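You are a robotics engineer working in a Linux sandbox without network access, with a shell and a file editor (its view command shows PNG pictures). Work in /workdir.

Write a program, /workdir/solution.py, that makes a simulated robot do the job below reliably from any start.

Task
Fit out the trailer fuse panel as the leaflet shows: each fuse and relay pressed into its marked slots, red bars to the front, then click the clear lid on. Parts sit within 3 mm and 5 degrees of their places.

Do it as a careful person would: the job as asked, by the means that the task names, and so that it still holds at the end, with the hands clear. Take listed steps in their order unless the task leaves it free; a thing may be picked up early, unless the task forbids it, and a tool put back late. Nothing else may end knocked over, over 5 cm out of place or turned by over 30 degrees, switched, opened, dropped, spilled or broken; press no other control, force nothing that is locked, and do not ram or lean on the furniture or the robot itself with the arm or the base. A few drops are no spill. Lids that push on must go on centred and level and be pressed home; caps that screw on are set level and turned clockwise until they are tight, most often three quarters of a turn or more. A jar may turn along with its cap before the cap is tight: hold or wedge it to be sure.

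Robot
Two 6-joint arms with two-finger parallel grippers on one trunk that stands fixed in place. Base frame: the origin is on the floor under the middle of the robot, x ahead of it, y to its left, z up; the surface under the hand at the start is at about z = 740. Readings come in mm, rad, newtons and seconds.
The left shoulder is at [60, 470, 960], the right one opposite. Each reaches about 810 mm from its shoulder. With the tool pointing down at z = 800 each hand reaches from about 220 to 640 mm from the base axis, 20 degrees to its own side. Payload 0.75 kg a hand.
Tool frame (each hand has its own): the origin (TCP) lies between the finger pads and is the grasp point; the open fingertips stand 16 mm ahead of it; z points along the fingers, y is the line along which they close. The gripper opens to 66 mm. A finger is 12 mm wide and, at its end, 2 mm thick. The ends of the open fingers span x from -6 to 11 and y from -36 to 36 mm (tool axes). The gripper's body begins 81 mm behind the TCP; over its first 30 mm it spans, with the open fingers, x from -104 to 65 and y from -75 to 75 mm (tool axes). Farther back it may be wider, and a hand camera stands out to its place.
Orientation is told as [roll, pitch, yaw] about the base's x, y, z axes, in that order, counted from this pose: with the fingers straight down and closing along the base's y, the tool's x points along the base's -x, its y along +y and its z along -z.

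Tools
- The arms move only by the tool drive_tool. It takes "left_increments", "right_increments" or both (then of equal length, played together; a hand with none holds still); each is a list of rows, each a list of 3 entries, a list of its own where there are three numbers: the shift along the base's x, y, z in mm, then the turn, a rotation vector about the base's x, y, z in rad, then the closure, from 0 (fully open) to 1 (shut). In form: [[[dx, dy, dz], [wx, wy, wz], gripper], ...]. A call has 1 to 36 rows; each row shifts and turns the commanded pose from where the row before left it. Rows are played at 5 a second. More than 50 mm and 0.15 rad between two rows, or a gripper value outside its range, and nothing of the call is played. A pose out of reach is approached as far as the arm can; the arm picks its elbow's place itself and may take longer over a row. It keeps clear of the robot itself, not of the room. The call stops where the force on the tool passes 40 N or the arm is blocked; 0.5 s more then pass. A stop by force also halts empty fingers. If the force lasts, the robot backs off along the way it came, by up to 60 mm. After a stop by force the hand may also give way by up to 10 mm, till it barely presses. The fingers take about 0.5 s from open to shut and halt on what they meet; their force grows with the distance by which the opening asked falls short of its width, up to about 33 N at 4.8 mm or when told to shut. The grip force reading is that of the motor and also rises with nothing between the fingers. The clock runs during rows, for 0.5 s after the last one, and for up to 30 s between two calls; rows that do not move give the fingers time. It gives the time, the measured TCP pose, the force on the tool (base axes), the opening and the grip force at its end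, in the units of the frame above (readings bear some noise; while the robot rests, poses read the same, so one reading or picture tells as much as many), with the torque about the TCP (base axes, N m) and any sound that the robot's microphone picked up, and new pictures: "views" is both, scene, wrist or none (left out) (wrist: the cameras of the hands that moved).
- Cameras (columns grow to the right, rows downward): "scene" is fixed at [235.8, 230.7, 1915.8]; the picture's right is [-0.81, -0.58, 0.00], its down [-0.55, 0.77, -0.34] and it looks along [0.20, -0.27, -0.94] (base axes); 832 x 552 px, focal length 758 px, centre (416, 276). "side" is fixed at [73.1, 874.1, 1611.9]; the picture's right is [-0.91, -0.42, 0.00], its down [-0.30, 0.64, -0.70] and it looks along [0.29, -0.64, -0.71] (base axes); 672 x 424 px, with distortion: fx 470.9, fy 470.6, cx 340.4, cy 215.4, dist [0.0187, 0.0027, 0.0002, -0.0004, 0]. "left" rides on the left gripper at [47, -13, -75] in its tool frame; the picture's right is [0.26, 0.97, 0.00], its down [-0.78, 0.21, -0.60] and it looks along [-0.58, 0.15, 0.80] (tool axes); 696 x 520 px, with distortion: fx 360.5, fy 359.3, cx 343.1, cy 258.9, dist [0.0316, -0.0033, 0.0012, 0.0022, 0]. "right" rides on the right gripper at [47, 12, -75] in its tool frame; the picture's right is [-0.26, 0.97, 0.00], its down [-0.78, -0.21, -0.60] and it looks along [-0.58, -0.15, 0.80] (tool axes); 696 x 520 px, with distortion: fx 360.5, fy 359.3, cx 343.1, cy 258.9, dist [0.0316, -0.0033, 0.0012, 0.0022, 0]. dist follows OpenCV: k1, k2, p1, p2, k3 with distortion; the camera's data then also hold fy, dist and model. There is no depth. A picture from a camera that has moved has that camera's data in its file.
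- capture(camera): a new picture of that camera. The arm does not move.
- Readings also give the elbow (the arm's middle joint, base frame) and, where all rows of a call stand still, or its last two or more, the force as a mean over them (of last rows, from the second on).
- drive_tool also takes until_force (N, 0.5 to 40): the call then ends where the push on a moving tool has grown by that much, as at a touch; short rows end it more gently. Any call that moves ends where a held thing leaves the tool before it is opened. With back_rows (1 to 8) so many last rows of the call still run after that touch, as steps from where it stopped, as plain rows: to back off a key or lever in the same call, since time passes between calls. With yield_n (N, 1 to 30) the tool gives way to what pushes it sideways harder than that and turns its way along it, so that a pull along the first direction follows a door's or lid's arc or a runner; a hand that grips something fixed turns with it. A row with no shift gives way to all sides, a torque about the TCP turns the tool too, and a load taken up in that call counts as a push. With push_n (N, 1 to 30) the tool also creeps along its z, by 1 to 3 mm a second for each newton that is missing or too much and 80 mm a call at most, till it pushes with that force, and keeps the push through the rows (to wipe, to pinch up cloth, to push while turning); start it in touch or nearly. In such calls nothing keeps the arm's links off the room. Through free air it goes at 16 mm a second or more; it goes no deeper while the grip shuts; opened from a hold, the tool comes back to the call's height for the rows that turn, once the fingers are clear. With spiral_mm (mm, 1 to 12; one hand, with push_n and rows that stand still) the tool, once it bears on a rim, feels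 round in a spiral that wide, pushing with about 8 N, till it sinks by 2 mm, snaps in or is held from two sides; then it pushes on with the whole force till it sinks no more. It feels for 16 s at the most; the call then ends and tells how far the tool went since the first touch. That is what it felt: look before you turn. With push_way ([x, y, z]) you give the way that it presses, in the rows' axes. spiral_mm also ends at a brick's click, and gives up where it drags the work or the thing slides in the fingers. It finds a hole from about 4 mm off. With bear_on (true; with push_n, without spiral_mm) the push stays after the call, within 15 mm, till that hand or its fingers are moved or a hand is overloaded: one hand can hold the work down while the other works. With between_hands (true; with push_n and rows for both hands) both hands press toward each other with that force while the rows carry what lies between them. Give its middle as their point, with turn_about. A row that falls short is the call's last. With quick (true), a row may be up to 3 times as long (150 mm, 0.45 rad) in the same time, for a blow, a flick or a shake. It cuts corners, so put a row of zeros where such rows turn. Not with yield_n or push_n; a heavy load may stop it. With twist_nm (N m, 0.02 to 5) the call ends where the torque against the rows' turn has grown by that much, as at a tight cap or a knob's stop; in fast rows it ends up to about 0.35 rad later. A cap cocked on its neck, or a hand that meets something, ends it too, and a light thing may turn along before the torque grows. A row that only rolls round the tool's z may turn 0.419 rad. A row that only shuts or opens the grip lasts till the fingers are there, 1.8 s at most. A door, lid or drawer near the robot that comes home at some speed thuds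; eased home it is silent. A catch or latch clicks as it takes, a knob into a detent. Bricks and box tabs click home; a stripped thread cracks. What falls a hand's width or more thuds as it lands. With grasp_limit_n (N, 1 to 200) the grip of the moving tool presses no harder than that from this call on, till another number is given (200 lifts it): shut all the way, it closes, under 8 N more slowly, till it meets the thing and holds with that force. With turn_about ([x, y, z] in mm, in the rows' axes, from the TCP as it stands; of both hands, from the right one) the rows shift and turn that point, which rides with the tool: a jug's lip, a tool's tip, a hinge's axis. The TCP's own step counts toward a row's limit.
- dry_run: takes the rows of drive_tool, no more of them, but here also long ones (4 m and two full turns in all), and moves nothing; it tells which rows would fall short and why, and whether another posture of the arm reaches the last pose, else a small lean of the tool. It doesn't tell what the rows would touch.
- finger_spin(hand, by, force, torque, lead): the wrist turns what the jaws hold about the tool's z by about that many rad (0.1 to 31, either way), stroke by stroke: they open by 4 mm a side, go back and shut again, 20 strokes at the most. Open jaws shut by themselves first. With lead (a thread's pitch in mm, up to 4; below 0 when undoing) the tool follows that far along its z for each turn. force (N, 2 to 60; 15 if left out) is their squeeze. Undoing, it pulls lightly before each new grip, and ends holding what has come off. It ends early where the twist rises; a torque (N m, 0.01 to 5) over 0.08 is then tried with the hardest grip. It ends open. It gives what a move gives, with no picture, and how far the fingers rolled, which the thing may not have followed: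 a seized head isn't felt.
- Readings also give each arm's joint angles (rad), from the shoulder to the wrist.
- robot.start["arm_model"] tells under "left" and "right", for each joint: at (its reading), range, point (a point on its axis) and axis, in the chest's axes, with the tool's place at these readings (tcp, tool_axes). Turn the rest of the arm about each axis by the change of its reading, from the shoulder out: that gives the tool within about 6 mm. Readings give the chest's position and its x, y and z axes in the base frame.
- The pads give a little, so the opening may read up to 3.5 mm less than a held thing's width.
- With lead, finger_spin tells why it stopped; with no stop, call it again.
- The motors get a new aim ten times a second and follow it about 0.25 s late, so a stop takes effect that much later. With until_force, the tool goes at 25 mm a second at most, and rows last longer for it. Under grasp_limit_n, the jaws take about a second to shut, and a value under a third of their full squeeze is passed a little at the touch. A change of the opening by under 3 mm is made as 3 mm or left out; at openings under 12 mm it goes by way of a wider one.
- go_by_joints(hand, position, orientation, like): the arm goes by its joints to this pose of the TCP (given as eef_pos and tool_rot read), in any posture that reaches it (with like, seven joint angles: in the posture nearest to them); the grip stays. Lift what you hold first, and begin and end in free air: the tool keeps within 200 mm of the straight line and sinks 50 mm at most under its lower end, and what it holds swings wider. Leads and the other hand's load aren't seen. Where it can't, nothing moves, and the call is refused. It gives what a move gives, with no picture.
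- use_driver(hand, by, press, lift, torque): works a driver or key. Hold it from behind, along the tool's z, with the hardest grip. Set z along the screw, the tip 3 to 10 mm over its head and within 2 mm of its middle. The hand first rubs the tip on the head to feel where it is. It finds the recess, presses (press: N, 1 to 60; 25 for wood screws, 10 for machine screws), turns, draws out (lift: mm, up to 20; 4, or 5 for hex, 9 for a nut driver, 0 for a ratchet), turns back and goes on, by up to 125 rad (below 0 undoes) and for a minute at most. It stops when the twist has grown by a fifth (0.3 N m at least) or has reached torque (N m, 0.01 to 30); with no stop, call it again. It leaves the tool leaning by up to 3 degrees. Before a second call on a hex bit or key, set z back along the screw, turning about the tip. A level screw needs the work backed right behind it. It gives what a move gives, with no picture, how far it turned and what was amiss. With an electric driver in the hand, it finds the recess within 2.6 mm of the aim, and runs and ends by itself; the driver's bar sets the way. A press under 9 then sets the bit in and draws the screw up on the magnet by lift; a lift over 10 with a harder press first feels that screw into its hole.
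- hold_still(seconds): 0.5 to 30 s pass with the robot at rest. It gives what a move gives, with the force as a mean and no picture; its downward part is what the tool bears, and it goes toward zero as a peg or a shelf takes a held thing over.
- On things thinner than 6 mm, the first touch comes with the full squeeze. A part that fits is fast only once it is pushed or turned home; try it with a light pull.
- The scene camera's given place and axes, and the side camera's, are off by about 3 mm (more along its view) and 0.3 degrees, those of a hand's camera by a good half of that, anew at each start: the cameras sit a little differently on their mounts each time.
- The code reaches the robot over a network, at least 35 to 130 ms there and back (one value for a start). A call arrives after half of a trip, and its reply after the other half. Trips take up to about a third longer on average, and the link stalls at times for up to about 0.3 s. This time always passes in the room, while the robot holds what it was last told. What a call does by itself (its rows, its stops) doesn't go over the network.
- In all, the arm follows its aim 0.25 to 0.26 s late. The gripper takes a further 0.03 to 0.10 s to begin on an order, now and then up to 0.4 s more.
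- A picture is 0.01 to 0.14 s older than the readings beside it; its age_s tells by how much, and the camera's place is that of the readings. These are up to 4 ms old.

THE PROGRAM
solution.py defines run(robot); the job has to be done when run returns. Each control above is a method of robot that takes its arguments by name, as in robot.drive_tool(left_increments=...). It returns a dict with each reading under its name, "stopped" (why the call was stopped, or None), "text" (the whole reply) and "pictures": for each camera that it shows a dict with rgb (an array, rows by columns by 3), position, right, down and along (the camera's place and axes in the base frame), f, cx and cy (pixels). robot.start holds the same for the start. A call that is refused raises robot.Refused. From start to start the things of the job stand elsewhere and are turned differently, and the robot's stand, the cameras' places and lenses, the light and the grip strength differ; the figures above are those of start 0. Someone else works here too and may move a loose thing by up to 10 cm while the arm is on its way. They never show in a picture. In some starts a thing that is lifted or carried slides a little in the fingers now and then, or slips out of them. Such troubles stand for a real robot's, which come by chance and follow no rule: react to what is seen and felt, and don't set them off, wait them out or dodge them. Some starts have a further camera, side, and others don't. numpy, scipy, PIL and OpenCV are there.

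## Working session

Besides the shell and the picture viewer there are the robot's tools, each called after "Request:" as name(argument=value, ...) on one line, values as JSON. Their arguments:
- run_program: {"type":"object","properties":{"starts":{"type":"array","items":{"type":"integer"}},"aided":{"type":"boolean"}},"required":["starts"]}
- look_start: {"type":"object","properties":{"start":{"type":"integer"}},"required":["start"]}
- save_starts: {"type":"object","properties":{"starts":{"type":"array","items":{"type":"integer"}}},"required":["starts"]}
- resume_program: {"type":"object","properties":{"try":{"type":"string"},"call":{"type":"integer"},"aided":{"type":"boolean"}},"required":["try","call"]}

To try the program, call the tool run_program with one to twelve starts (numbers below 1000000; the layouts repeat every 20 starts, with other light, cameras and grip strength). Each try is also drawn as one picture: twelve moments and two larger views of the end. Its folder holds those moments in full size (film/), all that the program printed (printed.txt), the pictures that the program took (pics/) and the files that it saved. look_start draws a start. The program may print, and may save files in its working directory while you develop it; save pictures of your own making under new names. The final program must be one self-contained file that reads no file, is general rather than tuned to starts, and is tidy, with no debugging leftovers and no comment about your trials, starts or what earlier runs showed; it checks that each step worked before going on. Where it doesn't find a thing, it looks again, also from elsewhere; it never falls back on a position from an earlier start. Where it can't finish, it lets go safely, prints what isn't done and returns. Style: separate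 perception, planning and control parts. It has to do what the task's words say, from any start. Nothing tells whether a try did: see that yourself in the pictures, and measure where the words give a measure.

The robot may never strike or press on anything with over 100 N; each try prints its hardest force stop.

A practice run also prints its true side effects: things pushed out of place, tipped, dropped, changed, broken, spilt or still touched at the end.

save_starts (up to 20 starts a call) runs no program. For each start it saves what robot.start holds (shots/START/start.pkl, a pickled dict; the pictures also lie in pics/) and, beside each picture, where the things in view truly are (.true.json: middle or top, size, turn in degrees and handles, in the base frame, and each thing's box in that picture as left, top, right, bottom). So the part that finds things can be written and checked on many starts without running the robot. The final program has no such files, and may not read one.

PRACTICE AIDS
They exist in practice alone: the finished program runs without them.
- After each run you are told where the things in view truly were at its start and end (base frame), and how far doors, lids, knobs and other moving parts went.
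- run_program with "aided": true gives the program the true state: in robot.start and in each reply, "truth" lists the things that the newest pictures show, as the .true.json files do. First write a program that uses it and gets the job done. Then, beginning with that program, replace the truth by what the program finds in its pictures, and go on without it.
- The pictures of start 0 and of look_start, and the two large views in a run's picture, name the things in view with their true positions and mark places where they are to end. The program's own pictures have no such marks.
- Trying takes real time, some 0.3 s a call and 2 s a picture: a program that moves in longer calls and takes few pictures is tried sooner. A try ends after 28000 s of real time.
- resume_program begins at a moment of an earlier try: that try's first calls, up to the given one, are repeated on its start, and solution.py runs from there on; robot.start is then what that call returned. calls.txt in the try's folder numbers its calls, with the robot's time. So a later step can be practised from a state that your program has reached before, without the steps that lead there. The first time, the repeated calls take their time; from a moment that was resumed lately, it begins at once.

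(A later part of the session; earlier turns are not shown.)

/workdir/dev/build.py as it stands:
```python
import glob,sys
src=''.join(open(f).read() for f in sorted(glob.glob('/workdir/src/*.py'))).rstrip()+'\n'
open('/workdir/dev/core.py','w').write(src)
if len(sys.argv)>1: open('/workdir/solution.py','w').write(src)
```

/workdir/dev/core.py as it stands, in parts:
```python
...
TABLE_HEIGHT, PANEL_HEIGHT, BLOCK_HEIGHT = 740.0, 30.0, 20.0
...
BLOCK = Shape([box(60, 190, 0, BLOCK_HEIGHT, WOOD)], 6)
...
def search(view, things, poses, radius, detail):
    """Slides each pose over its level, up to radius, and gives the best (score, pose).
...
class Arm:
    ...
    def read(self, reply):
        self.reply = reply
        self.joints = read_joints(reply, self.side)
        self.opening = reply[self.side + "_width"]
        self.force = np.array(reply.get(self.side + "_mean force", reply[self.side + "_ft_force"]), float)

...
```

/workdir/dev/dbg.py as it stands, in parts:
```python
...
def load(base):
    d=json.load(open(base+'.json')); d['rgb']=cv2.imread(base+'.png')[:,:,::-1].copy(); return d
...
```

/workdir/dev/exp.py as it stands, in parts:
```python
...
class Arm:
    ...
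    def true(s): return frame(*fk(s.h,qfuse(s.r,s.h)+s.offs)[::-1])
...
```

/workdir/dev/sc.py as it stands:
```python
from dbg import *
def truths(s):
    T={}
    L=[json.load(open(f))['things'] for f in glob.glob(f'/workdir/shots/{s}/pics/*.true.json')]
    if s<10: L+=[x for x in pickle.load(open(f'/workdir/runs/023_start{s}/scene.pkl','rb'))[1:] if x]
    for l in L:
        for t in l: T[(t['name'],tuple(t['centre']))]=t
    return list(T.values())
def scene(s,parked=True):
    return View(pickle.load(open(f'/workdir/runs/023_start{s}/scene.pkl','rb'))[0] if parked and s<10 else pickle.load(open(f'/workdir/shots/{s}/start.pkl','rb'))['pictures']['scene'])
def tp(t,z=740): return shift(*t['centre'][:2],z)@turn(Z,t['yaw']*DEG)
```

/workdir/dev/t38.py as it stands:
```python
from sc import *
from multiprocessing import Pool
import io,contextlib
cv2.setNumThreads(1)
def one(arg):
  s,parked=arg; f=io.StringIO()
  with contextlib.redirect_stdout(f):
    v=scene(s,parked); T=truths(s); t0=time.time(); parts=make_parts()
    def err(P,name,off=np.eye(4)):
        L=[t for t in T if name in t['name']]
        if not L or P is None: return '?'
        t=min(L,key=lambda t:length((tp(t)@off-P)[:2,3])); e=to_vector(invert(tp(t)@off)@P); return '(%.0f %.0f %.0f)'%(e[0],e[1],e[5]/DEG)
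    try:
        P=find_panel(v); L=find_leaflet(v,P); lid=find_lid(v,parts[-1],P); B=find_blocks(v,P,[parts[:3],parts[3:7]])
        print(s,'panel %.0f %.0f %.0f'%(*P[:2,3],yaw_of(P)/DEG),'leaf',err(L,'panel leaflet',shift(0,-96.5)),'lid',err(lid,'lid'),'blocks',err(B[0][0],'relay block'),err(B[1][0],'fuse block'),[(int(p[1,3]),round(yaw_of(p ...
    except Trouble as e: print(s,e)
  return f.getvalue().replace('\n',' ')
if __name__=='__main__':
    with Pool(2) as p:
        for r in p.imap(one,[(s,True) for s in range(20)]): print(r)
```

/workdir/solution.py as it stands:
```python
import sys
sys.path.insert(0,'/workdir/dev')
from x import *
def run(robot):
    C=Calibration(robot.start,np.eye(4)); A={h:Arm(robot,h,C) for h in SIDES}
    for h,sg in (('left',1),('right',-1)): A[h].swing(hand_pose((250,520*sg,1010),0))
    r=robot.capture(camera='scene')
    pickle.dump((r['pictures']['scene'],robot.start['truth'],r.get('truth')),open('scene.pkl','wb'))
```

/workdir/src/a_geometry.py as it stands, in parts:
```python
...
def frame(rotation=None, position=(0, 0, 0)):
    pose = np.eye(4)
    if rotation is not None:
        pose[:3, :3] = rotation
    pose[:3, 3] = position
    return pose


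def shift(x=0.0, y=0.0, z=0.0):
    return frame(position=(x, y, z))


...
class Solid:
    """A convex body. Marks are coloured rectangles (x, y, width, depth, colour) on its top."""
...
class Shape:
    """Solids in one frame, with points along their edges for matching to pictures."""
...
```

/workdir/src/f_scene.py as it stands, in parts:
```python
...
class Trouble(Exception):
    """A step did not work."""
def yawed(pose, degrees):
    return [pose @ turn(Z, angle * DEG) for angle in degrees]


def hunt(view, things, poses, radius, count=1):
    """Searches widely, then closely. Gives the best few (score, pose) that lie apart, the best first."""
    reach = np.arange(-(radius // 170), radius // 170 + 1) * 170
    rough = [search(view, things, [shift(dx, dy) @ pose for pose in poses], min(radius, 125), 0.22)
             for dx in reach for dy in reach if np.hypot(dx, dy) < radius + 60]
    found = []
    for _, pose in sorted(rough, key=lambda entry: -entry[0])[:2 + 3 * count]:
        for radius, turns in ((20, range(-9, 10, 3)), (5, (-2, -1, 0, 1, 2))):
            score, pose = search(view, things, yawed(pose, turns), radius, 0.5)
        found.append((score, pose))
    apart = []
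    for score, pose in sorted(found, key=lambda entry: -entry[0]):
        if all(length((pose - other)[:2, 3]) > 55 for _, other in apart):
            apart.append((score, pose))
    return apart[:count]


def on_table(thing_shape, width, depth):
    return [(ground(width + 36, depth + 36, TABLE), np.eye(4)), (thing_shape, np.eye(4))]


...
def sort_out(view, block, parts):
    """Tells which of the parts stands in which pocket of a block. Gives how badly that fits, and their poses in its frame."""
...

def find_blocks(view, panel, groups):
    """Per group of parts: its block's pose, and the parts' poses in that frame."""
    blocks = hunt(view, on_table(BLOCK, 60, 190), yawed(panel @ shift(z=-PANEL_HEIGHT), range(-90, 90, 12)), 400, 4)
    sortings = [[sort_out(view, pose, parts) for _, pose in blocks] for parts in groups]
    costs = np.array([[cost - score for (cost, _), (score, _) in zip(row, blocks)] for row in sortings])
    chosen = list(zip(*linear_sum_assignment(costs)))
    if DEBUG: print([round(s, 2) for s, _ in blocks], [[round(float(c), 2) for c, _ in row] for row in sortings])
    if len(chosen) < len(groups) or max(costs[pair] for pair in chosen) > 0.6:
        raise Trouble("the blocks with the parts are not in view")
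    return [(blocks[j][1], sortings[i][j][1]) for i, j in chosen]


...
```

View /workdir/start0/pics/000_scene.png

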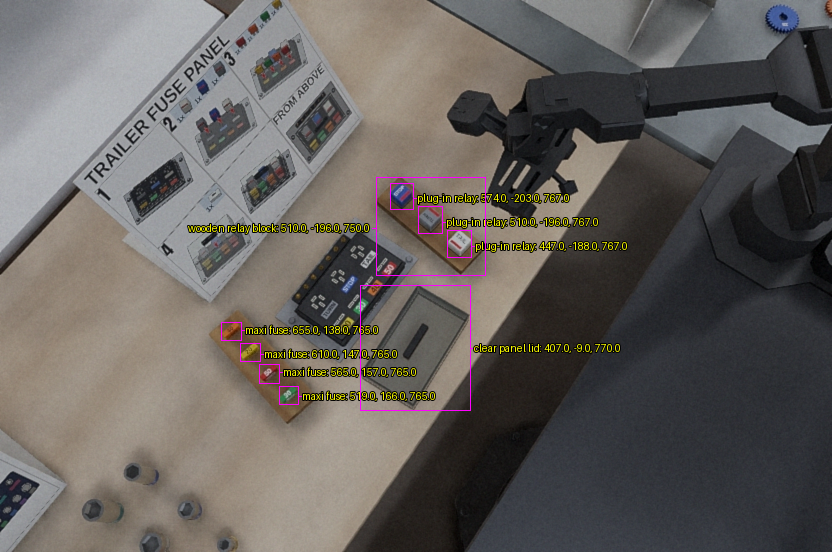

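```bash
cd /workdir; python3 -c "
import json
d=json.load(open('shots/3/pics/000_scene.true.json'))
for t in d['things']: print({k:v for k,v in t.items() if k!='box'})
"; ls runs/023_start3 runs/022_start3; cat runs/022_start3/printed.txt | head -90
```

```text
{'name': 'plug-in relay', 'centre': [440.0, -211.0, 767.0], 'size': [28.0, 28.0, 37.0], 'yaw': -13.0, 'tilt': 0, 'foot_top_z': [749.0, 786.0]}
{'name': 'plug-in relay', 'centre': [503.0, -225.0, 767.0], 'size': [28.0, 28.0, 37.0], 'yaw': -103.0, 'tilt': 0, 'foot_top_z': [749.0, 786.0]}
{'name': 'plug-in relay', 'centre': [378.0, -197.0, 767.0], 'size': [28.0, 28.0, 37.0], 'yaw': 167.0, 'tilt': 0, 'foot_top_z': [749.0, 786.0]}
{'name': 'maxi fuse', 'centre': [466.0, 222.0, 765.0], 'size': [29.0, 9.0, 34.0], 'yaw': -61.0, 'tilt': 0, 'foot_top_z': [747.0, 782.0]}
{'name': 'maxi fuse', 'centre': [385.0, 178.0, 765.0], 'size': [29.0, 9.0, 34.0], 'yaw': -61.0, 'tilt': 0, 'foot_top_z': [747.0, 782.0]}
{'name': 'maxi fuse', 'centre': [507.0, 244.0, 765.0], 'size': [29.0, 9.0, 34.0], 'yaw': -61.0, 'tilt': 0, 'foot_top_z': [747.0, 782.0]}
{'name': 'maxi fuse', 'centre': [426.0, 200.0, 765.0], 'size': [29.0, 9.0, 34.0], 'yaw': -61.0, 'tilt': 0, 'foot_top_z': [747.0, 782.0]}
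{'name': 'clear panel lid', 'centre': [297.0, 2.0, 770.0], 'size': [168.0, 96.0, 60.0], 'yaw': -99.0, 'tilt': 0, 'foot_top_z': [740.0, 800.0]}
{'name': 'wooden fuse block', 'centre': [446.0, 211.0, 750.0], 'size': [60.0, 190.0, 20.0], 'yaw': -61.0, 'tilt': 0, 'foot_top_z': [740.0, 760.0]}
{'name': 'banded short socket', 'centre': [360.0, 385.0, 759.0], 'size': [23.0, 23.0, 38.0], 'yaw': -61.0, 'tilt': 0, 'foot_top_z': [740.0, 778.0]}
{'name': 'wooden relay block', 'centre': [440.0, -211.0, 750.0], 'size': [60.0, 190.0, 20.0], 'yaw': -103.0, 'tilt': 0, 'foot_top_z': [740.0, 760.0]}
{'name': 'banded short socket', 'centre': [435.0, 380.0, 759.0], 'size': [25.0, 25.0, 38.0], 'yaw': -77.0, 'tilt': 0, 'foot_top_z': [740.0, 778.0]}
{'name': 'banded deep socket', 'centre': [520.0, 380.0, 778.0], 'size': [25.0, 25.0, 77.0], 'yaw': -109.0, 'tilt': 0, 'foot_top_z': [740.0, 817.0]}
{'name': 'banded short socket', 'centre': [370.0, 450.0, 759.0], 'size': [23.0, 23.0, 38.0], 'yaw': -135.0, 'tilt': 0, 'foot_top_z': [740.0, 778.0]}
{'name': 'banded short socket', 'centre': [445.0, 445.0, 759.0], 'size': [32.0, 32.0, 38.0], 'yaw': -93.0, 'tilt': 0, 'foot_top_z': [740.0, 778.0]}
{'name': 'fuse panel leaflet', 'centre': [682.0, -89.0, 873.0], 'size': [420.0, 193.0, 265.0], 'yaw': -83.0, 'tilt': 0, 'foot_top_z': [740.0, 1005.0]}
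runs/022_start3:
calls.txt
eh1.png
ehome.png
ehover0.png
ehover1.png
ein.png
epart.png
epart0.png
epeck3.png
fh1.png
fhome.png
fhover0.png
fhover1.png
film
film.png
fin.png
fpart.png
fpart0.png
log.pkl
pics
printed.txt
rh1.png
rhome.png
rhover0.png
rhover1.png
rin.png
rpart.png
rpart0.png
solution.py

runs/023_start3:
calls.txt
film
film.png
pics
printed.txt
scene.pkl
solution.py
survey (0.99, array([-0.2 , -7.9 ,  0.91, -1.93,  1.76, -1.34]))
survey (0.99, array([ 1.66,  1.16, -0.24,  0.14, -0.09,  0.04]))
survey (0.98, array([-0.54,  1.25, -0.35,  0.07, -0.02, -0.14]))
survey (1.0, array([-0.01,  0.27,  0.28,  0.04,  0.  , -0.04]))
first [ 2.26 -0.52 -3.75 -0.28  0.32 -0.76]
second [-0.2   1.94  0.07 -0.29 -0.16  0.18]
part 0.9127626419067383 0.6887966804979253 166 [ 3.7   0.55 -0.8  -0.01 -0.08  0.46]
grasp [ 0.85 -1.22 -0.32 -0.17 -0.24 -0.32] [1.2 1.  1.7]
part 0.8043478260869565 185 [-0.19 -0.34  0.2  -0.13 -0.09 -0.02]
closed 26.4 [ 0.16  0.74  0.6   0.08 -0.17 -0.03] [0.3  0.38 2.14] 33.0
inhand 0.83 177 [ 0.44  0.08 -0.15 -0.14  0.05 -0.18] y -0.44
inhand 0.91 195 [ 0.    0.   -0.01  0.06 -0.03  0.05] y -0.44
panel (1.0, 247, array([ 0.64,  0.12, -0.3 ,  0.01,  0.02, -0.01]))
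hover [ 4.47  0.47 -0.54 -0.47 -0.13 -0.98]
inhand 0.89 190 [-0.17 -0.01 -0.27  0.02 -0.08  0.01] y -0.27
panel (1.0, 230, array([-0.07, -0.07, -0.12,  0.02,  0.06,  0.01]))
hover [-1.56  0.21 -5.01  0.53  0.1   0.22]
peck 0 [-2.02 -1.25  1.09  0.07  0.19  0.17] [1.4  2.12 0.73]
peck 1 [-0.06 -0.04 -1.85  0.3   0.36  0.32] [2.2  2.12 1.13]
inhand 0.87 187 [-0.01 -0.11  0.02 -0.17 -0.02  0.01] y -0.26
panel (1.0, 219, array([-0.02, -0.19,  0.08,  0.  ,  0.  ,  0.08]))
push 2 [0.16 0.14 7.16 0.17 0.3  0.28] [-2.77 -2.72  6.28] [0.02, -0.01, 0.06]
push 6 [0.02 0.11 5.1  0.35 0.29 0.29] [-2.34 -1.14 10.07] [-0.03, 0.1, 0.05]
push 10 [-0.06  0.17  4.07  0.19  0.2   0.16] [-2.37 -1.8  15.49] [-0.12, 0.04, 0.01]
push 14 [0.01 0.16 3.59 0.33 0.35 0.12] [-1.    0.14 18.06] [0.0, 0.08, 0.13]
   call 32 drive_tool None ['heard: snap']
push 18 [ 0.12  0.28 -0.43  0.23  0.25  0.16] [ 1.51  1.93 17.97] [0.06, -0.02, 0.1]
eased [ 0.06  0.23 -0.27  0.1   0.2   0.01] [-1.86 -1.07  3.92]
inhand 0.85 187 [-0.07  0.01  0.08 -0.27  0.03  0.01] y -0.19
panel (1.0, 219, array([-0.05,  0.15, -0.07, -0.03,  0.03, -0.01]))
[-0.04  0.22 -0.17 -0.16  0.21  0.03]
[([474.0, -30.0, 778.0], -90.0, 0), ([682.0, -89.0, 873.0], -83.0, 0), ([520.0, 380.0, 778.0], -109.0, 0)]
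survey (0.88, array([-3.1 , -2.32, -1.08, -1.16, -0.84,  2.41]))
survey (0.89, array([-2.34, -1.72, -0.23, -0.17, -0.  ,  0.02]))
survey (0.89, array([-0.89,  0.09, -0.  , -0.02,  0.05, -0.04]))
survey (0.88, array([-0.09,  0.07,  0.07, -0.13, -0.04, -0.01]))
first [ 1.49 -2.48 -5.67  0.97 -1.3   0.13]
second [ 0.08 -0.55 -0.22 -0.1   0.21 -0.08]
part 0.831407368183136 0.7245508982035929 121 [ 1.48 -0.92 -0.   -0.09  0.13  0.14]
grasp [-0.42  1.18  1.06 -0.03  0.01  0.11] [-0.3 -0.3  1.8]
part 0.7426900584795322 127 [ 0.69  0.34 -0.39  0.05 -0.11 -0.45]
closed 6.8 [-0.55  0.79  1.08 -0.03 -0.15 -0.2 ] [-0.14  0.29  1.94] 33.5
inhand 0.88 44 [ 0.17 -0.04  0.19 -0.19 -0.54 -0.11] y -0.04
inhand 0.82 41 [-0.1   0.01  0.08 -0.02  0.   -0.01] y -0.03
panel (0.99, 139, array([-0.27,  0.33,  0.1 , -0.02,  0.01, -0.01]))
hover [ 0.75 -4.05 -4.28  0.07 -1.59 -0.  ]
inhand 0.88 44 [ 0.02  0.06  0.07  0.05 -0.09  0.  ] y 0.03
panel (1.0, 143, array([-0.28,  0.21, -0.  , -0.02, -0.  , -0.01]))
hover [-0.56  0.56 -3.62  0.05 -0.02 -0.07]
peck 0 [ 0.49 -0.28 -1.69  0.03 -0.17  0.19] [ 0.33 -1.2  -0.39]
inhand 0.84 42 [ 0.09  0.04  0.11  0.02 -0.1   0.  ] y 0.07
panel (0.98, 114, array([-0.22, -0.03, -0.08, -0.  , -0.01,  0.02]))
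push 2 [ 0.49  0.11  8.79  0.37 -0.43 -0.06] [0.14 0.42 1.59] [-0.11, -0.14, 0.0]
push 6 [-0.14  0.24  5.05  0.24 -0.42 -0.06] [ 2.51 -1.5   6.03] [0.08, -0.01, 0.02]
push 10 [-0.21  0.62  3.89  0.22 -0.53  0.04] [-0.09  0.61 11.5 ] [0.0, -0.06, 0.01]
   call 66 drive_tool None ['heard: snap']
push 14 [-0.12  0.67 -0.45  0.13 -0.43 -0.13] [ 3.3  -2.52 12.26] [0.05, -0.05, 0.0]
eased [-0.11  0.41 -0.46  0.13 -0.34 -0.23] [0.29 0.99 0.31]
inhand 0.64 32 [ 0.01  0.05  0.08  0.04  0.08 -0.01] y 0.12
panel (1.0, 70, array([-0.18,  0.1 ,  0.05,  0.02,  0.01, -0.  ]))
[-0.08  0.4  -0.42  0.18 -0.26 -0.24]
[([474.0, -30.0, 778.0], -90.0, 1), ([429.0, 28.0, 775.0], -90.0, 0), ([682.0, -89.0, 873.0], -83.0, 0), ([520.0, 380.0, 778.0], -109.0, 0), ([530.0, 450.0, 778.0], -125.0, 0)]
first [ 0.02 -2.03 -6.35  0.19  0.7   0.28]
second [ 0.57  0.03 -1.57 -0.01  0.08 -0.12]
part 0.8722858428955078 0.7591623036649214 145 [-1.44 -2.62 -0.88  0.07 -0.    0.54]
grasp [-1.86 -0.06  0.4  -0.03  0.03  0.01] [ 0.5 -1.   1.9]
grasp [ 1.96  1.5  -0.75 -0.    0.08  0.05] [ 0.4 -1.1  1.6]
grasp [ 0.23 -0.92  0.86 -0.22 -0.1   0.04] [0.4 0.5 1.7]
part 0.6927374301675978 124 [ 0.13  0.27 -0.01 -0.11  0.01  0.09]
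closed 26.4 [ 0.73  0.06  1.13 -0.21 -0.12  0.4 ] [-0.03  0.83  2.69] 33.0
inhand 0.88 123 [ 0.11 -0.24  0.45  0.9   0.25 -0.08] y -0.11
inhand 0.96 133 [ 0.04 -0.05 -0.02 -0.05  0.04 -0.04] y -0.15
panel (0.9, 260, array([ 0.07,  0.02, -0.28,  0.04,  0.05, -0.05]))
hover [ 0.92 -4.37  1.52 -0.14 -0.16  0.55]
   call 86 drive_tool None ['left hand out of reach, approached as far as the arm can: row 3 (row 3: joint 2 at its end (1 is at the shoulder); short by 5.0 mm and 0.0 rad)']
inhand 0.95 129 [-0.06 -0.03 -0.12 -0.13  0.01  0.01] y -0.09
panel (0.86, 376, array([ 0.31,  0.28,  0.03, -0.  ,  0.  , -0.07]))
hover [ -1.4   -1.74 -42.95   0.03  -0.05  -0.08]
peck 0 [-8.12  2.23 -0.74 -0.72  0.9  -0.19] [ 0.67 -2.37 -1.64]
peck 1 [-1.35  2.21  6.06 -0.32  0.22 -0.24] [ 4.77 -6.27 -1.64]
peck 2 [-0.98  1.93 -0.37 -0.35  0.16 -0.11] [ 2.07 -2.67 -0.74]
peck 3 [-0.24  0.58 -0.81 -0.3   0.17 -0.1 ] [ 1.67 -1.17 -1.24]
inhand 0.97 135 [ 0.03 -0.01  0.32 -0.08  0.   -0.02] y -0.12
panel (0.81, 205, array([-0.18, -0.11, -0.13,  0.03,  0.02, -0.02]))
peck 4 [-0.64 -0.24 -7.67 -0.27  0.35 -0.18] [  8.97 -11.47  -2.44]
inhand 0.75 104 [ 0.08 -0.19  0.01 -0.26  0.01 -0.02] y -0.2
panel (0.72, 187, array([ 0.03, -0.01, -0.05,  0.01,  0.03, -0.03]))
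push 2 [-0.7  -0.71  3.64 -0.34  0.12 -0.34] [  8.78 -13.6   -0.68] [-0.03, -0.01, 0.04]
push 6 [-0.98 -0.07  3.08  0.09 -0.26 -0.58] [ 10.24 -15.21   0.02] [-0.11, -0.11, 0.08]
push 10 [-1.05 -0.09  2.87  0.22 -0.45 -0.42] [ 5.64 -5.23  0.35] [-0.32, -0.35, 0.06]
```

```bash
cd /workdir; python3 - <<'E'
import re
s=open('src/f_scene.py').read()
i=s.index('def find_blocks')
s=s[:i]+'''def find_block(view, panel, parts):
    """The pose of the block that holds these parts, and their poses in its frame."""
    colour = np.mean([part.shape.solids[-1].colour for part in parts], axis=0)
    stand_in = Shape([Solid(parts[0].hull[0].corners, colour)], 50)
    things = on_table(BLOCK, 60, 190) + [(stand_in, shift(0, y, BLOCK_HEIGHT)) for y in parts[0].kind.pockets]
    choices = []
    for score, pose in hunt(view, things, yawed(panel @ shift(z=-PANEL_HEIGHT), range(-90, 90, 12)), 400, 3):
        misfit, pockets = sort_out(view, pose, parts)
        choices.append((score - misfit, pose, pockets))
        if DEBUG: print('%.2f/%.2f'%(score,misfit),end=' ')
    merit, pose, pockets = max(choices, key=lambda choice: choice[0])
    if merit < -0.2:
        raise Trouble(f"the block with {parts[0].name} is not in view")
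    return pose, pockets


DEBUG = True
'''
s=s.replace("for radius, turns in ((20, range(-9, 10, 3)), (5, (-2, -1, 0, 1, 2))):\n            score, pose = search(view, things, yawed(pose, turns), radius, 0.5)","for near, turns in ((20, range(-9, 10, 3)), (5, (-2, -1, 0, 1, 2))):\n            score, pose = search(view, things, yawed(pose, turns), near, 0.5)")
open('src/f_scene.py','w').write(s)
s=open('dev/t38.py').read()
s=s.replace("B=find_blocks(v,P,[parts[:3],parts[3:7]])","B=[find_block(v,P,parts[:3]),find_block(v,P,parts[3:7])]")
open('dev/t38.py','w').write(s)
E
python3 dev/build.py; cd dev; time OMP_NUM_THREADS=1 python3 t38.py
```

```text
0.70/0.36 0.56/0.74 0.46/1.45 0.64/0.39 0.44/1.62 0.44/1.61 0 panel 551 -31 -90 leaf ? lid (3 3 1) blocks (-0 3 0) ? [(-64, -90), (64, 0), (0, 90)] [-23, 69, -69, 23] 22s 
0.62/0.24 0.53/0.62 0.38/1.32 0.59/0.33 0.46/1.63 0.41/1.59 1 panel 456 -75 -90 leaf ? lid (-6 5 1) blocks (-3 6 0) (-4 6 0) [(-64, -90), (64, 0), (0, 90)] [-23, 69, -69, 23] 21s 
0.66/0.35 0.53/0.63 0.39/1.21 0.64/0.44 0.44/1.66 0.44/1.64 2 panel 403 -87 -90 leaf (80 360 1) lid (8 3 -1) blocks (9 5 0) (7 4 0) [(-64, -90), (64, 0), (0, 90)] [-23, 69, -69, 23] 21s 
0.65/0.26 0.51/0.66 0.44/1.46 0.65/0.40 0.52/1.65 0.44/1.64 3 panel 450 -33 -90 leaf (-44 329 -7) lid (3 1 2) blocks (1 1 0) (4 -2 -0) [(-64, -90), (64, 0), (0, 90)] [-23, 69, -69, 23] 23s 
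0.69/0.30 0.40/1.18 0.38/1.24 0.67/0.48 0.55/1.64 0.47/1.64 4 panel 451 22 -90 leaf (-142 26 -9) lid (-3 0 0) blocks (-3 0 0) (-0 3 0) [(-64, -90), (64, 0), (0, 90)] [-23, 69, -69, 23] 21s 
0.67/0.34 0.59/1.72 0.53/0.67 0.67/0.45 0.53/1.64 0.47/1.67 5 panel 453 -179 -90 leaf ? lid (0 -2 -180) blocks (-3 1 0) (-2 3 0) [(-64, -90), (64, 0), (0, 90)] [-23, 69, -69, 23] 21s 
0.69/0.35 0.48/0.77 0.37/1.27 0.66/0.53 0.45/1.64 0.44/1.64 6 panel 497 -29 -90 leaf ? lid (-2 -4 0) blocks (-1 -2 0) (-0 -3 0) [(-64, -90), (64, 0), (0, 90)] [-23, 69, -69, 23] 21s 
0.68/0.35 0.54/0.64 0.49/1.23 0.64/0.54 0.50/1.54 0.46/1.48 7 panel 397 -30 -90 leaf (0 -10 1) lid (-2 1 0) blocks (-3 -2 0) (0 -4 0) [(-64, -90), (64, 0), (0, 90)] [-23, 69, -69, 23] 22s 
0.68/0.26 0.54/0.68 0.48/0.73 0.66/0.42 0.47/1.57 0.46/1.56 8 panel 401 -124 -90 leaf (-7 -3 0) lid ? blocks (-6 -2 -0) (-6 -2 -1) [(-64, -90), (64, 0), (0, 90)] [-23, 69, -69, 23] 20s 
0.68/0.32 0.41/1.16 0.39/1.32 0.62/0.39 0.47/1.60 0.45/1.56 9 panel 450 19 -90 leaf (2 -5 1) lid (3 0 0) blocks (3 0 0) (1 -2 1) [(-64, -90), (64, 0), (0, 90)] [-23, 69, -69, 23] 21s 
0.67/0.37 0.53/0.68 0.42/0.82 0.62/0.85 0.48/1.62 0.31/1.46 10 the block with the 50 A fuse is not in view 
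0.67/0.32 0.49/0.87 0.49/0.71 0.52/1.61 0.51/1.52 0.44/1.45 11 the block with the 50 A fuse is not in view 
0.49/0.63 0.43/1.80 0.42/0.86 0.49/1.61 0.49/1.59 0.46/0.93 12 the block with the 50 A fuse is not in view 
0.63/0.29 0.35/1.18 0.33/1.21 0.59/0.36 0.51/1.61 0.36/1.66 13 panel 405 -181 -90 leaf (-44 -42 15) lid ? blocks (-1 4 0) (2 6 0) [(-64, -90), (64, 0), (0, 90)] [-23, 69, -69, 23] 19s 
0.45/1.74 0.45/0.43 0.41/0.63 0.52/0.65 0.52/1.68 0.49/1.63 14 panel 502 -183 -90 leaf ? lid (1 2 0) blocks (3 1 -1) (2 49 1) [(-64, -90), (64, 0), (0, 90)] [-69, 23, 69, -23] 17s 
0.65/0.31 0.42/1.15 0.38/1.28 0.49/1.59 0.42/1.62 0.40/1.67 15 the block with the 50 A fuse is not in view 
0.66/0.42 0.47/0.84 0.45/1.25 0.63/0.89 0.52/1.65 0.44/1.65 16 the block with the 50 A fuse is not in view 
17 the panel is not in view 
0.66/0.38 0.52/0.60 0.37/1.26 0.65/0.29 0.51/1.63 0.46/1.59 18 panel 505 -38 -90 leaf ? lid ? blocks (7 6 0) (7 3 1) [(-64, -90), (64, 0), (0, 90)] [-23, 69, -69, 23] 20s 
0.61/0.28 0.53/0.64 0.39/1.22 0.57/1.57 0.57/0.43 0.50/1.59 19 panel 499 -27 -90 leaf ? lid ? blocks (-2 -0 0) (-2 -1 -1) [(-64, -90), (64, 0), (0, 90)] [-23, 69, -69, 23] 19s 
real	3m14.310s
user	6m0.609s
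sys	0m10.143s
```

```bash
cd /workdir; cat runs/023_start3/solution.py; cp runs/023_start3/solution.py solution.py
```

```text
import sys
sys.path.insert(0,'/workdir/dev')
from x import *
def run(robot):
    C=Calibration(robot.start,np.eye(4)); A={h:Arm(robot,h,C) for h in SIDES}
    for h,sg in (('left',1),('right',-1)): A[h].swing(hand_pose((250,520*sg,1010),0))
    r=robot.capture(camera='scene')
    pickle.dump((r['pictures']['scene'],robot.start['truth'],r.get('truth')),open('scene.pkl','wb'))
```

Request:
run_program(starts=[10,11,12,13,14,15,16,17,18,19], aided=true)

```text
start 10: the program ran to its end; ended at 7 s after 3 calls; force stops 0; side effects: none; picture: runs/024_start10/film.png
truly, at the start (base frame, mm): plug-in relay middle [444.0, -297.0, 767.0], turned 22.0 degrees; plug-in relay middle [504.0, -273.0, 767.0], turned -68.0 degrees; plug-in relay middle [385.0, -320.0, 767.0], turned -158.0 degrees; maxi fuse middle [467.0, 120.0, 765.0], turned -100.0 degrees; maxi fuse middle [376.0, 135.0, 765.0], turned -100.0 degrees; maxi fuse middle [512.0, 112.0, 765.0], turned -100.0 degrees; maxi fuse middle [421.0, 127.0, 765.0], turned -100.0 degrees; clear panel lid middle [310.0, -66.0, 770.0], turned 72.0 degrees; wooden fuse block middle [444.0, 124.0, 750.0], turned -100.0 degrees; wooden relay block middle [444.0, -297.0, 750.0], turned -68.0 degrees; banded short socket middle [360.0, 335.0, 759.0], turned -61.0 degrees; banded short socket middle [435.0, 330.0, 759.0], turned -77.0 degrees; banded deep socket middle [520.0, 330.0, 778.0], turned -109.0 degrees; banded short socket middle [370.0, 400.0, 759.0], turned -135.0 degrees; fuse panel leaflet middle [682.0, -74.0, 873.0], turned -82.0 degrees; banded short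 socket middle [445.0, 395.0, 759.0], turned -93.0 degrees
truly, at the end (base frame, mm): plug-in relay middle [444.0, -297.0, 767.0], turned 22.0 degrees; plug-in relay middle [504.0, -273.0, 767.0], turned -68.0 degrees; plug-in relay middle [385.0, -320.0, 767.0], turned -158.0 degrees; maxi fuse middle [467.0, 120.0, 765.0], turned -100.0 degrees; maxi fuse middle [376.0, 135.0, 765.0], turned -100.0 degrees; maxi fuse middle [512.0, 112.0, 765.0], turned -100.0 degrees; maxi fuse middle [421.0, 127.0, 765.0], turned -100.0 degrees; clear panel lid middle [310.0, -66.0, 770.0], turned 72.0 degrees; banded short socket middle [370.0, 400.0, 759.0], turned -135.0 degrees; banded short socket middle [360.0, 335.0, 759.0], turned -61.0 degrees; banded short socket middle [445.0, 395.0, 759.0], turned -93.0 degrees; socket holder middle [460.0, 620.0, 753.0], turned -90.0 degrees; banded short socket middle [435.0, 330.0, 759.0], turned -77.0 degrees; banded deep socket middle [530.0, 400.0, 778.0], turned -125.0 degrees; wooden relay block middle [444.0, -297.0, 750.0], turned -68.0 degrees; banded deep socket middle [520.0, 330.0, 778.0], turned -109.0 degrees

start 11: the program ran to its end; ended at 7 s after 3 calls; force stops 0; side effects: none; picture: runs/024_start11/film.png
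truly, at the start (base frame, mm): plug-in relay middle [382.0, -309.0, 767.0], turned -2.0 degrees; plug-in relay middle [446.0, -311.0, 767.0], turned -92.0 degrees; plug-in relay middle [318.0, -307.0, 767.0], turned 178.0 degrees; maxi fuse middle [389.0, 96.0, 765.0], turned -93.0 degrees; maxi fuse middle [297.0, 101.0, 765.0], turned -93.0 degrees; maxi fuse middle [435.0, 94.0, 765.0], turned -93.0 degrees; maxi fuse middle [343.0, 99.0, 765.0], turned -93.0 degrees; clear panel lid middle [245.0, -113.0, 770.0], turned 87.0 degrees; wooden fuse block middle [366.0, 97.0, 750.0], turned -93.0 degrees; wooden relay block middle [382.0, -309.0, 750.0], turned -92.0 degrees; banded short socket middle [385.0, 330.0, 759.0], turned -77.0 degrees; fuse panel leaflet middle [658.0, -54.0, 873.0], turned -84.0 degrees; banded short socket middle [310.0, 335.0, 759.0], turned -61.0 degrees; banded deep socket middle [470.0, 330.0, 778.0], turned -109.0 degrees; banded short socket middle [395.0, 395.0, 759.0], turned -93.0 degrees; banded short socket middle [320.0, 400.0, 759.0], turned -135.0 degrees
truly, at the end (base frame, mm): plug-in relay middle [382.0, -309.0, 767.0], turned -2.0 degrees; plug-in relay middle [446.0, -311.0, 767.0], turned -92.0 degrees; plug-in relay middle [318.0, -307.0, 767.0], turned 178.0 degrees; maxi fuse middle [389.0, 96.0, 765.0], turned -93.0 degrees; maxi fuse middle [297.0, 101.0, 765.0], turned -93.0 degrees; maxi fuse middle [435.0, 94.0, 765.0], turned -93.0 degrees; maxi fuse middle [343.0, 99.0, 765.0], turned -93.0 degrees; clear panel lid middle [245.0, -113.0, 770.0], turned 87.0 degrees; banded short socket middle [320.0, 400.0, 759.0], turned -135.0 degrees; banded short socket middle [395.0, 395.0, 759.0], turned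 -93.0 degrees; banded short socket middle [310.0, 335.0, 759.0], turned -61.0 degrees; socket holder middle [410.0, 620.0, 753.0], turned -90.0 degrees; banded short socket middle [385.0, 330.0, 759.0], turned -77.0 degrees; banded deep socket middle [480.0, 400.0, 778.0], turned -125.0 degrees; wooden relay block middle [382.0, -309.0, 750.0], turned -92.0 degrees; banded deep socket middle [470.0, 330.0, 778.0], turned -109.0 degrees

start 12: the program ran to its end; ended at 8 s after 3 calls; force stops 0; side effects: none; picture: runs/024_start12/film.png
truly, at the start (base frame, mm): plug-in relay middle [384.0, -253.0, 767.0], turned 23.0 degrees; plug-in relay middle [443.0, -227.0, 767.0], turned -67.0 degrees; plug-in relay middle [325.0, -278.0, 767.0], turned -157.0 degrees; maxi fuse middle [374.0, 188.0, 765.0], turned -95.0 degrees; maxi fuse middle [283.0, 196.0, 765.0], turned -95.0 degrees; maxi fuse middle [420.0, 184.0, 765.0], turned -95.0 degrees; maxi fuse middle [328.0, 192.0, 765.0], turned -95.0 degrees; clear panel lid middle [317.0, -27.0, 770.0], turned -89.0 degrees; wooden relay block middle [384.0, -253.0, 750.0], turned -67.0 degrees; wooden fuse block middle [351.0, 190.0, 750.0], turned -95.0 degrees; fuse panel leaflet middle [678.0, 22.0, 873.0], turned -87.0 degrees
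truly, at the end (base frame, mm): plug-in relay middle [384.0, -253.0, 767.0], turned 23.0 degrees; plug-in relay middle [443.0, -227.0, 767.0], turned -67.0 degrees; plug-in relay middle [325.0, -278.0, 767.0], turned -157.0 degrees; maxi fuse middle [374.0, 188.0, 765.0], turned -95.0 degrees; maxi fuse middle [283.0, 196.0, 765.0], turned -95.0 degrees; maxi fuse middle [420.0, 184.0, 765.0], turned -95.0 degrees; maxi fuse middle [328.0, 192.0, 765.0], turned -95.0 degrees; clear panel lid middle [317.0, -27.0, 770.0], turned -89.0 degrees; banded short socket middle [370.0, 450.0, 759.0], turned -135.0 degrees; banded short socket middle [360.0, 385.0, 759.0], turned -61.0 degrees; banded short socket middle [445.0, 445.0, 759.0], turned -93.0 degrees; banded short socket middle [435.0, 380.0, 759.0], turned -77.0 degrees; socket holder middle [460.0, 670.0, 753.0], turned -90.0 degrees; banded deep socket middle [530.0, 450.0, 778.0], turned -125.0 degrees; banded deep socket middle [520.0, 380.0, 778.0], turned -109.0 degrees; wooden relay block middle [384.0, -253.0, 750.0], turned -67.0 degrees

start 13: the program ran to its end; ended at 8 s after 3 calls; force stops 0; side effects: none; picture: runs/024_start13/film.png
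truly, at the start (base frame, mm): plug-in relay middle [338.0, -406.0, 767.0], turned -24.0 degrees; plug-in relay middle [397.0, -432.0, 767.0], turned -114.0 degrees; plug-in relay middle [280.0, -380.0, 767.0], turned 156.0 degrees; maxi fuse middle [500.0, 27.0, 765.0], turned -89.0 degrees; maxi fuse middle [408.0, 25.0, 765.0], turned -89.0 degrees; maxi fuse middle [546.0, 28.0, 765.0], turned -89.0 degrees; maxi fuse middle [454.0, 26.0, 765.0], turned -89.0 degrees; clear panel lid middle [249.0, -212.0, 770.0], turned -106.0 degrees; wooden fuse block middle [477.0, 27.0, 750.0], turned -89.0 degrees; wooden relay block middle [338.0, -406.0, 750.0], turned -114.0 degrees; fuse panel leaflet middle [658.0, -259.0, 873.0], turned -105.0 degrees; banded short socket middle [385.0, 230.0, 759.0], turned -77.0 degrees; banded short socket middle [310.0, 235.0, 759.0], turned -61.0 degrees; banded deep socket middle [470.0, 230.0, 778.0], turned -109.0 degrees; banded short socket middle [395.0, 295.0, 759.0], turned -93.0 degrees; banded short socket middle [320.0, 300.0, 759.0], turned -135.0 degrees
truly, at the end (base frame, mm): plug-in relay middle [338.0, -406.0, 767.0], turned -24.0 degrees; plug-in relay middle [397.0, -432.0, 767.0], turned -114.0 degrees; plug-in relay middle [280.0, -380.0, 767.0], turned 156.0 degrees; maxi fuse middle [500.0, 27.0, 765.0], turned -89.0 degrees; maxi fuse middle [408.0, 25.0, 765.0], turned -89.0 degrees; maxi fuse middle [546.0, 28.0, 765.0], turned -89.0 degrees; maxi fuse middle [454.0, 26.0, 765.0], turned -89.0 degrees; clear panel lid middle [249.0, -212.0, 770.0], turned -106.0 degrees; wooden relay block middle [338.0, -406.0, 750.0], turned -114.0 degrees; socket holder middle [410.0, 520.0, 753.0], turned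 -90.0 degrees; banded short socket middle [320.0, 300.0, 759.0], turned -135.0 degrees; banded short socket middle [395.0, 295.0, 759.0], turned -93.0 degrees; banded short socket middle [310.0, 235.0, 759.0], turned -61.0 degrees; banded deep socket middle [480.0, 300.0, 778.0], turned -125.0 degrees; banded short socket middle [385.0, 230.0, 759.0], turned -77.0 degrees; banded deep socket middle [470.0, 230.0, 778.0], turned -109.0 degrees

start 14: the program ran to its end; ended at 8 s after 3 calls; force stops 0; side effects: none; picture: runs/024_start14/film.png
truly, at the start (base frame, mm): plug-in relay middle [472.0, -384.0, 767.0], turned -9.0 degrees; plug-in relay middle [535.0, -395.0, 767.0], turned -99.0 degrees; plug-in relay middle [409.0, -374.0, 767.0], turned 171.0 degrees; maxi fuse middle [517.0, 14.0, 765.0], turned -108.0 degrees; maxi fuse middle [429.0, 42.0, 765.0], turned -108.0 degrees; maxi fuse middle [561.0, 0.0, 765.0], turned -108.0 degrees; maxi fuse middle [473.0, 28.0, 765.0], turned -108.0 degrees; clear panel lid middle [360.0, -214.0, 770.0], turned -76.0 degrees; wooden fuse block middle [495.0, 21.0, 750.0], turned -108.0 degrees; banded short socket middle [410.0, 235.0, 759.0], turned -61.0 degrees; banded short socket middle [485.0, 230.0, 759.0], turned -77.0 degrees; banded short socket middle [420.0, 300.0, 759.0], turned -135.0 degrees; banded deep socket middle [570.0, 230.0, 778.0], turned -109.0 degrees; banded short socket middle [495.0, 295.0, 759.0], turned -93.0 degrees; banded deep socket middle [580.0, 300.0, 778.0], turned -125.0 degrees; wooden relay block middle [472.0, -384.0, 750.0], turned -99.0 degrees
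truly, at the end (base frame, mm): plug-in relay middle [472.0, -384.0, 767.0], turned -9.0 degrees; plug-in relay middle [535.0, -395.0, 767.0], turned -99.0 degrees; plug-in relay middle [409.0, -374.0, 767.0], turned 171.0 degrees; maxi fuse middle [517.0, 14.0, 765.0], turned -108.0 degrees; maxi fuse middle [429.0, 42.0, 765.0], turned -108.0 degrees; maxi fuse middle [561.0, 0.0, 765.0], turned -108.0 degrees; maxi fuse middle [473.0, 28.0, 765.0], turned -108.0 degrees; clear panel lid middle [360.0, -214.0, 770.0], turned -76.0 degrees; wooden relay block middle [472.0, -384.0, 750.0], turned -99.0 degrees; socket holder middle [510.0, 520.0, 753.0], turned -90.0 degrees; banded short socket middle [420.0, 300.0, 759.0], turned -135.0 degrees; banded short socket middle [410.0, 235.0, 759.0], turned -61.0 degrees; banded short socket middle [495.0, 295.0, 759.0], turned -93.0 degrees

start 15: the program ran to its end; ended at 7 s after 3 calls; force stops 0; side effects: none; picture: runs/024_start15/film.png
truly, at the start (base frame, mm): plug-in relay middle [341.0, -218.0, 767.0], turned -4.0 degrees; plug-in relay middle [405.0, -223.0, 767.0], turned -94.0 degrees; plug-in relay middle [277.0, -214.0, 767.0], turned 176.0 degrees; maxi fuse middle [386.0, 184.0, 765.0], turned -64.0 degrees; maxi fuse middle [303.0, 144.0, 765.0], turned -64.0 degrees; maxi fuse middle [427.0, 205.0, 765.0], turned -64.0 degrees; maxi fuse middle [345.0, 164.0, 765.0], turned -64.0 degrees; clear panel lid middle [304.0, -26.0, 770.0], turned -99.0 degrees; wooden fuse block middle [365.0, 174.0, 750.0], turned -64.0 degrees; wooden relay block middle [341.0, -218.0, 750.0], turned -94.0 degrees; banded short socket middle [360.0, 385.0, 759.0], turned -61.0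 degrees; banded short socket middle [435.0, 380.0, 759.0], turned -77.0 degrees; fuse panel leaflet middle [683.0, 81.0, 873.0], turned -81.0 degrees; banded deep socket middle [520.0, 380.0, 778.0], turned -109.0 degrees; banded short socket middle [370.0, 450.0, 759.0], turned -135.0 degrees; banded short socket middle [445.0, 445.0, 759.0], turned -93.0 degrees
truly, at the end (base frame, mm): plug-in relay middle [341.0, -218.0, 767.0], turned -4.0 degrees; plug-in relay middle [405.0, -223.0, 767.0], turned -94.0 degrees; plug-in relay middle [277.0, -214.0, 767.0], turned 176.0 degrees; maxi fuse middle [386.0, 184.0, 765.0], turned -64.0 degrees; maxi fuse middle [303.0, 144.0, 765.0], turned -64.0 degrees; maxi fuse middle [427.0, 205.0, 765.0], turned -64.0 degrees; maxi fuse middle [345.0, 164.0, 765.0], turned -64.0 degrees; clear panel lid middle [304.0, -26.0, 770.0], turned -99.0 degrees; banded short socket middle [370.0, 450.0, 759.0], turned -135.0 degrees; banded short socket middle [360.0, 385.0, 759.0], turned -61.0 degrees; banded short socket middle [445.0, 445.0, 759.0], turned -93.0 degrees; banded short socket middle [435.0, 380.0, 759.0], turned -77.0 degrees; socket holder middle [460.0, 670.0, 753.0], turned -90.0 degrees; banded deep socket middle [530.0, 450.0, 778.0], turned -125.0 degrees; banded deep socket middle [520.0, 380.0, 778.0], turned -109.0 degrees; wooden relay block middle [341.0, -218.0, 750.0], turned -94.0 degrees

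start 16: the program ran to its end; ended at 8 s after 3 calls; force stops 0; side effects: none; picture: runs/024_start16/film.png
truly, at the start (base frame, mm): plug-in relay middle [402.0, -210.0, 767.0], turned 22.0 degrees; plug-in relay middle [461.0, -187.0, 767.0], turned -68.0 degrees; plug-in relay middle [342.0, -234.0, 767.0], turned -158.0 degrees; maxi fuse middle [395.0, 270.0, 765.0], turned -85.0 degrees; maxi fuse middle [303.0, 262.0, 765.0], turned -85.0 degrees; maxi fuse middle [440.0, 274.0, 765.0], turned -85.0 degrees; maxi fuse middle [349.0, 266.0, 765.0], turned -85.0 degrees; clear panel lid middle [265.0, -9.0, 770.0], turned -72.0 degrees; wooden relay block middle [402.0, -210.0, 750.0], turned -68.0 degrees; wooden fuse block middle [372.0, 268.0, 750.0], turned -85.0 degrees
truly, at the end (base frame, mm): plug-in relay middle [402.0, -210.0, 767.0], turned 22.0 degrees; plug-in relay middle [461.0, -187.0, 767.0], turned -68.0 degrees; plug-in relay middle [342.0, -234.0, 767.0], turned -158.0 degrees; maxi fuse middle [395.0, 270.0, 765.0], turned -85.0 degrees; maxi fuse middle [303.0, 262.0, 765.0], turned -85.0 degrees; maxi fuse middle [440.0, 274.0, 765.0], turned -85.0 degrees; maxi fuse middle [349.0, 266.0, 765.0], turned -85.0 degrees; clear panel lid middle [265.0, -9.0, 770.0], turned -72.0 degrees; banded short socket middle [320.0, 500.0, 759.0], turned -135.0 degrees; banded short socket middle [310.0, 435.0, 759.0], turned -61.0 degrees; banded short socket middle [395.0, 495.0, 759.0], turned -93.0 degrees; banded short socket middle [385.0, 430.0, 759.0], turned -77.0 degrees; banded deep socket middle [480.0, 500.0, 778.0], turned -125.0 degrees; banded deep socket middle [470.0, 430.0, 778.0], turned -109.0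 degrees; socket holder middle [410.0, 720.0, 753.0], turned -90.0 degrees; wooden fuse block middle [372.0, 268.0, 750.0], turned -85.0 degrees

start 17: the program ran to its end; ended at 8 s after 3 calls; force stops 0; side effects: none; picture: runs/024_start17/film.png
truly, at the start (base frame, mm): plug-in relay middle [439.0, -304.0, 767.0], turned -12.0 degrees; plug-in relay middle [502.0, -318.0, 767.0], turned -102.0 degrees; plug-in relay middle [377.0, -291.0, 767.0], turned 168.0 degrees; maxi fuse middle [531.0, 180.0, 765.0], turned -56.0 degrees; maxi fuse middle [456.0, 128.0, 765.0], turned -56.0 degrees; maxi fuse middle [569.0, 206.0, 765.0], turned -56.0 degrees; maxi fuse middle [494.0, 154.0, 765.0], turned -56.0 degrees; clear panel lid middle [355.0, -84.0, 770.0], turned 94.0 degrees; wooden relay block middle [439.0, -304.0, 750.0], turned -102.0 degrees; wooden fuse block middle [512.0, 167.0, 750.0], turned -56.0 degrees; banded short socket middle [410.0, 335.0, 759.0], turned -61.0 degrees; banded short socket middle [485.0, 330.0, 759.0], turned -77.0 degrees; banded deep socket middle [570.0, 330.0, 778.0], turned -109.0 degrees; fuse panel leaflet middle [761.0, -83.0, 873.0], turned -81.0 degrees; banded short socket middle [420.0, 400.0, 759.0], turned -135.0 degrees
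truly, at the end (base frame, mm): plug-in relay middle [439.0, -304.0, 767.0], turned -12.0 degrees; plug-in relay middle [502.0, -318.0, 767.0], turned -102.0 degrees; plug-in relay middle [377.0, -291.0, 767.0], turned 168.0 degrees; maxi fuse middle [531.0, 180.0, 765.0], turned -56.0 degrees; maxi fuse middle [456.0, 128.0, 765.0], turned -56.0 degrees; maxi fuse middle [569.0, 206.0, 765.0], turned -56.0 degrees; maxi fuse middle [494.0, 154.0, 765.0], turned -56.0 degrees; clear panel lid middle [355.0, -84.0, 770.0], turned 94.0 degrees; banded short socket middle [420.0, 400.0, 759.0], turned -135.0 degrees; banded short socket middle [410.0, 335.0, 759.0], turned -61.0 degrees; banded short socket middle [495.0, 395.0, 759.0], turned -93.0 degrees; socket holder middle [510.0, 620.0, 753.0], turned -90.0 degrees; wooden relay block middle [439.0, -304.0, 750.0], turned -102.0 degrees; banded short socket middle [485.0, 330.0, 759.0], turned -77.0 degrees; banded deep socket middle [580.0, 400.0, 778.0], turned -125.0 degrees; banded deep socket middle [570.0, 330.0, 778.0], turned -109.0 degrees

start 18: the program ran to its end; ended at 9 s after 3 calls; force stops 0; side effects: none; picture: runs/024_start18/film.png
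truly, at the start (base frame, mm): plug-in relay middle [396.0, -235.0, 767.0], turned -15.0 degrees; plug-in relay middle [458.0, -252.0, 767.0], turned -105.0 degrees; plug-in relay middle [334.0, -218.0, 767.0], turned 165.0 degrees; maxi fuse middle [443.0, 204.0, 765.0], turned -85.0 degrees; maxi fuse middle [352.0, 195.0, 765.0], turned -85.0 degrees; maxi fuse middle [489.0, 208.0, 765.0], turned -85.0 degrees; maxi fuse middle [398.0, 199.0, 765.0], turned -85.0 degrees; clear panel lid middle [344.0, 13.0, 770.0], turned -84.0 degrees; wooden fuse block middle [421.0, 201.0, 750.0], turned -85.0 degrees; wooden relay block middle [396.0, -235.0, 750.0], turned -105.0 degrees; banded short socket middle [410.0, 385.0, 759.0], turned -61.0 degrees; banded short socket middle [485.0, 380.0, 759.0], turned -77.0 degrees; banded deep socket middle [570.0, 380.0, 778.0], turned -109.0 degrees; banded short socket middle [420.0, 450.0, 759.0], turned -135.0 degrees; banded short socket middle [495.0, 445.0, 759.0], turned -93.0 degrees
truly, at the end (base frame, mm): plug-in relay middle [396.0, -235.0, 767.0], turned -15.0 degrees; plug-in relay middle [458.0, -252.0, 767.0], turned -105.0 degrees; plug-in relay middle [334.0, -218.0, 767.0], turned 165.0 degrees; maxi fuse middle [443.0, 204.0, 765.0], turned -85.0 degrees; maxi fuse middle [352.0, 195.0, 765.0], turned -85.0 degrees; maxi fuse middle [489.0, 208.0, 765.0], turned -85.0 degrees; maxi fuse middle [398.0, 199.0, 765.0], turned -85.0 degrees; clear panel lid middle [344.0, 13.0, 770.0], turned -84.0 degrees; banded short socket middle [420.0, 450.0, 759.0], turned -135.0 degrees; banded short socket middle [410.0, 385.0, 759.0], turned -61.0 degrees; banded short socket middle [495.0, 445.0, 759.0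], turned -93.0 degrees; banded short socket middle [485.0, 380.0, 759.0], turned -77.0 degrees; socket holder middle [510.0, 670.0, 753.0], turned -90.0 degrees; wooden relay block middle [396.0, -235.0, 750.0], turned -105.0 degrees; banded deep socket middle [580.0, 450.0, 778.0], turned -125.0 degrees; banded deep socket middle [570.0, 380.0, 778.0], turned -109.0 degrees

start 19: the program ran to its end; ended at 8 s after 3 calls; force stops 0; side effects: none; picture: runs/024_start19/film.png
truly, at the start (base frame, mm): plug-in relay middle [403.0, -194.0, 767.0], turned -9.0 degrees; plug-in relay middle [466.0, -205.0, 767.0], turned -99.0 degrees; plug-in relay middle [340.0, -184.0, 767.0], turned 171.0 degrees; maxi fuse middle [427.0, 151.0, 765.0], turned -74.0 degrees; maxi fuse middle [338.0, 125.0, 765.0], turned -74.0 degrees; maxi fuse middle [471.0, 163.0, 765.0], turned -74.0 degrees; maxi fuse middle [383.0, 138.0, 765.0], turned -74.0 degrees; clear panel lid middle [373.0, -42.0, 770.0], turned -81.0 degrees; wooden fuse block middle [405.0, 144.0, 750.0], turned -74.0 degrees; wooden relay block middle [403.0, -194.0, 750.0], turned -99.0 degrees; banded short socket middle [410.0, 385.0, 759.0], turned -61.0 degrees; banded short socket middle [485.0, 380.0, 759.0], turned -77.0 degrees; banded deep socket middle [570.0, 380.0, 778.0], turned -109.0 degrees; banded short socket middle [420.0, 450.0, 759.0], turned -135.0 degrees
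truly, at the end (base frame, mm): plug-in relay middle [403.0, -194.0, 767.0], turned -9.0 degrees; plug-in relay middle [466.0, -205.0, 767.0], turned -99.0 degrees; plug-in relay middle [340.0, -184.0, 767.0], turned 171.0 degrees; maxi fuse middle [427.0, 151.0, 765.0], turned -74.0 degrees; maxi fuse middle [338.0, 125.0, 765.0], turned -74.0 degrees; maxi fuse middle [471.0, 163.0, 765.0], turned -74.0 degrees; maxi fuse middle [383.0, 138.0, 765.0], turned -74.0 degrees; clear panel lid middle [373.0, -42.0, 770.0], turned -81.0 degrees; banded short socket middle [420.0, 450.0, 759.0], turned -135.0 degrees; banded short socket middle [410.0, 385.0, 759.0], turned -61.0 degrees; banded short socket middle [495.0, 445.0, 759.0], turned -93.0 degrees; banded short socket middle [485.0, 380.0, 759.0], turned -77.0 degrees; socket holder middle [510.0, 670.0, 753.0], turned -90.0 degrees; banded deep socket middle [570.0, 380.0, 778.0], turned -109.0 degrees; wooden relay block middle [403.0, -194.0, 750.0], turned -99.0 degrees
```

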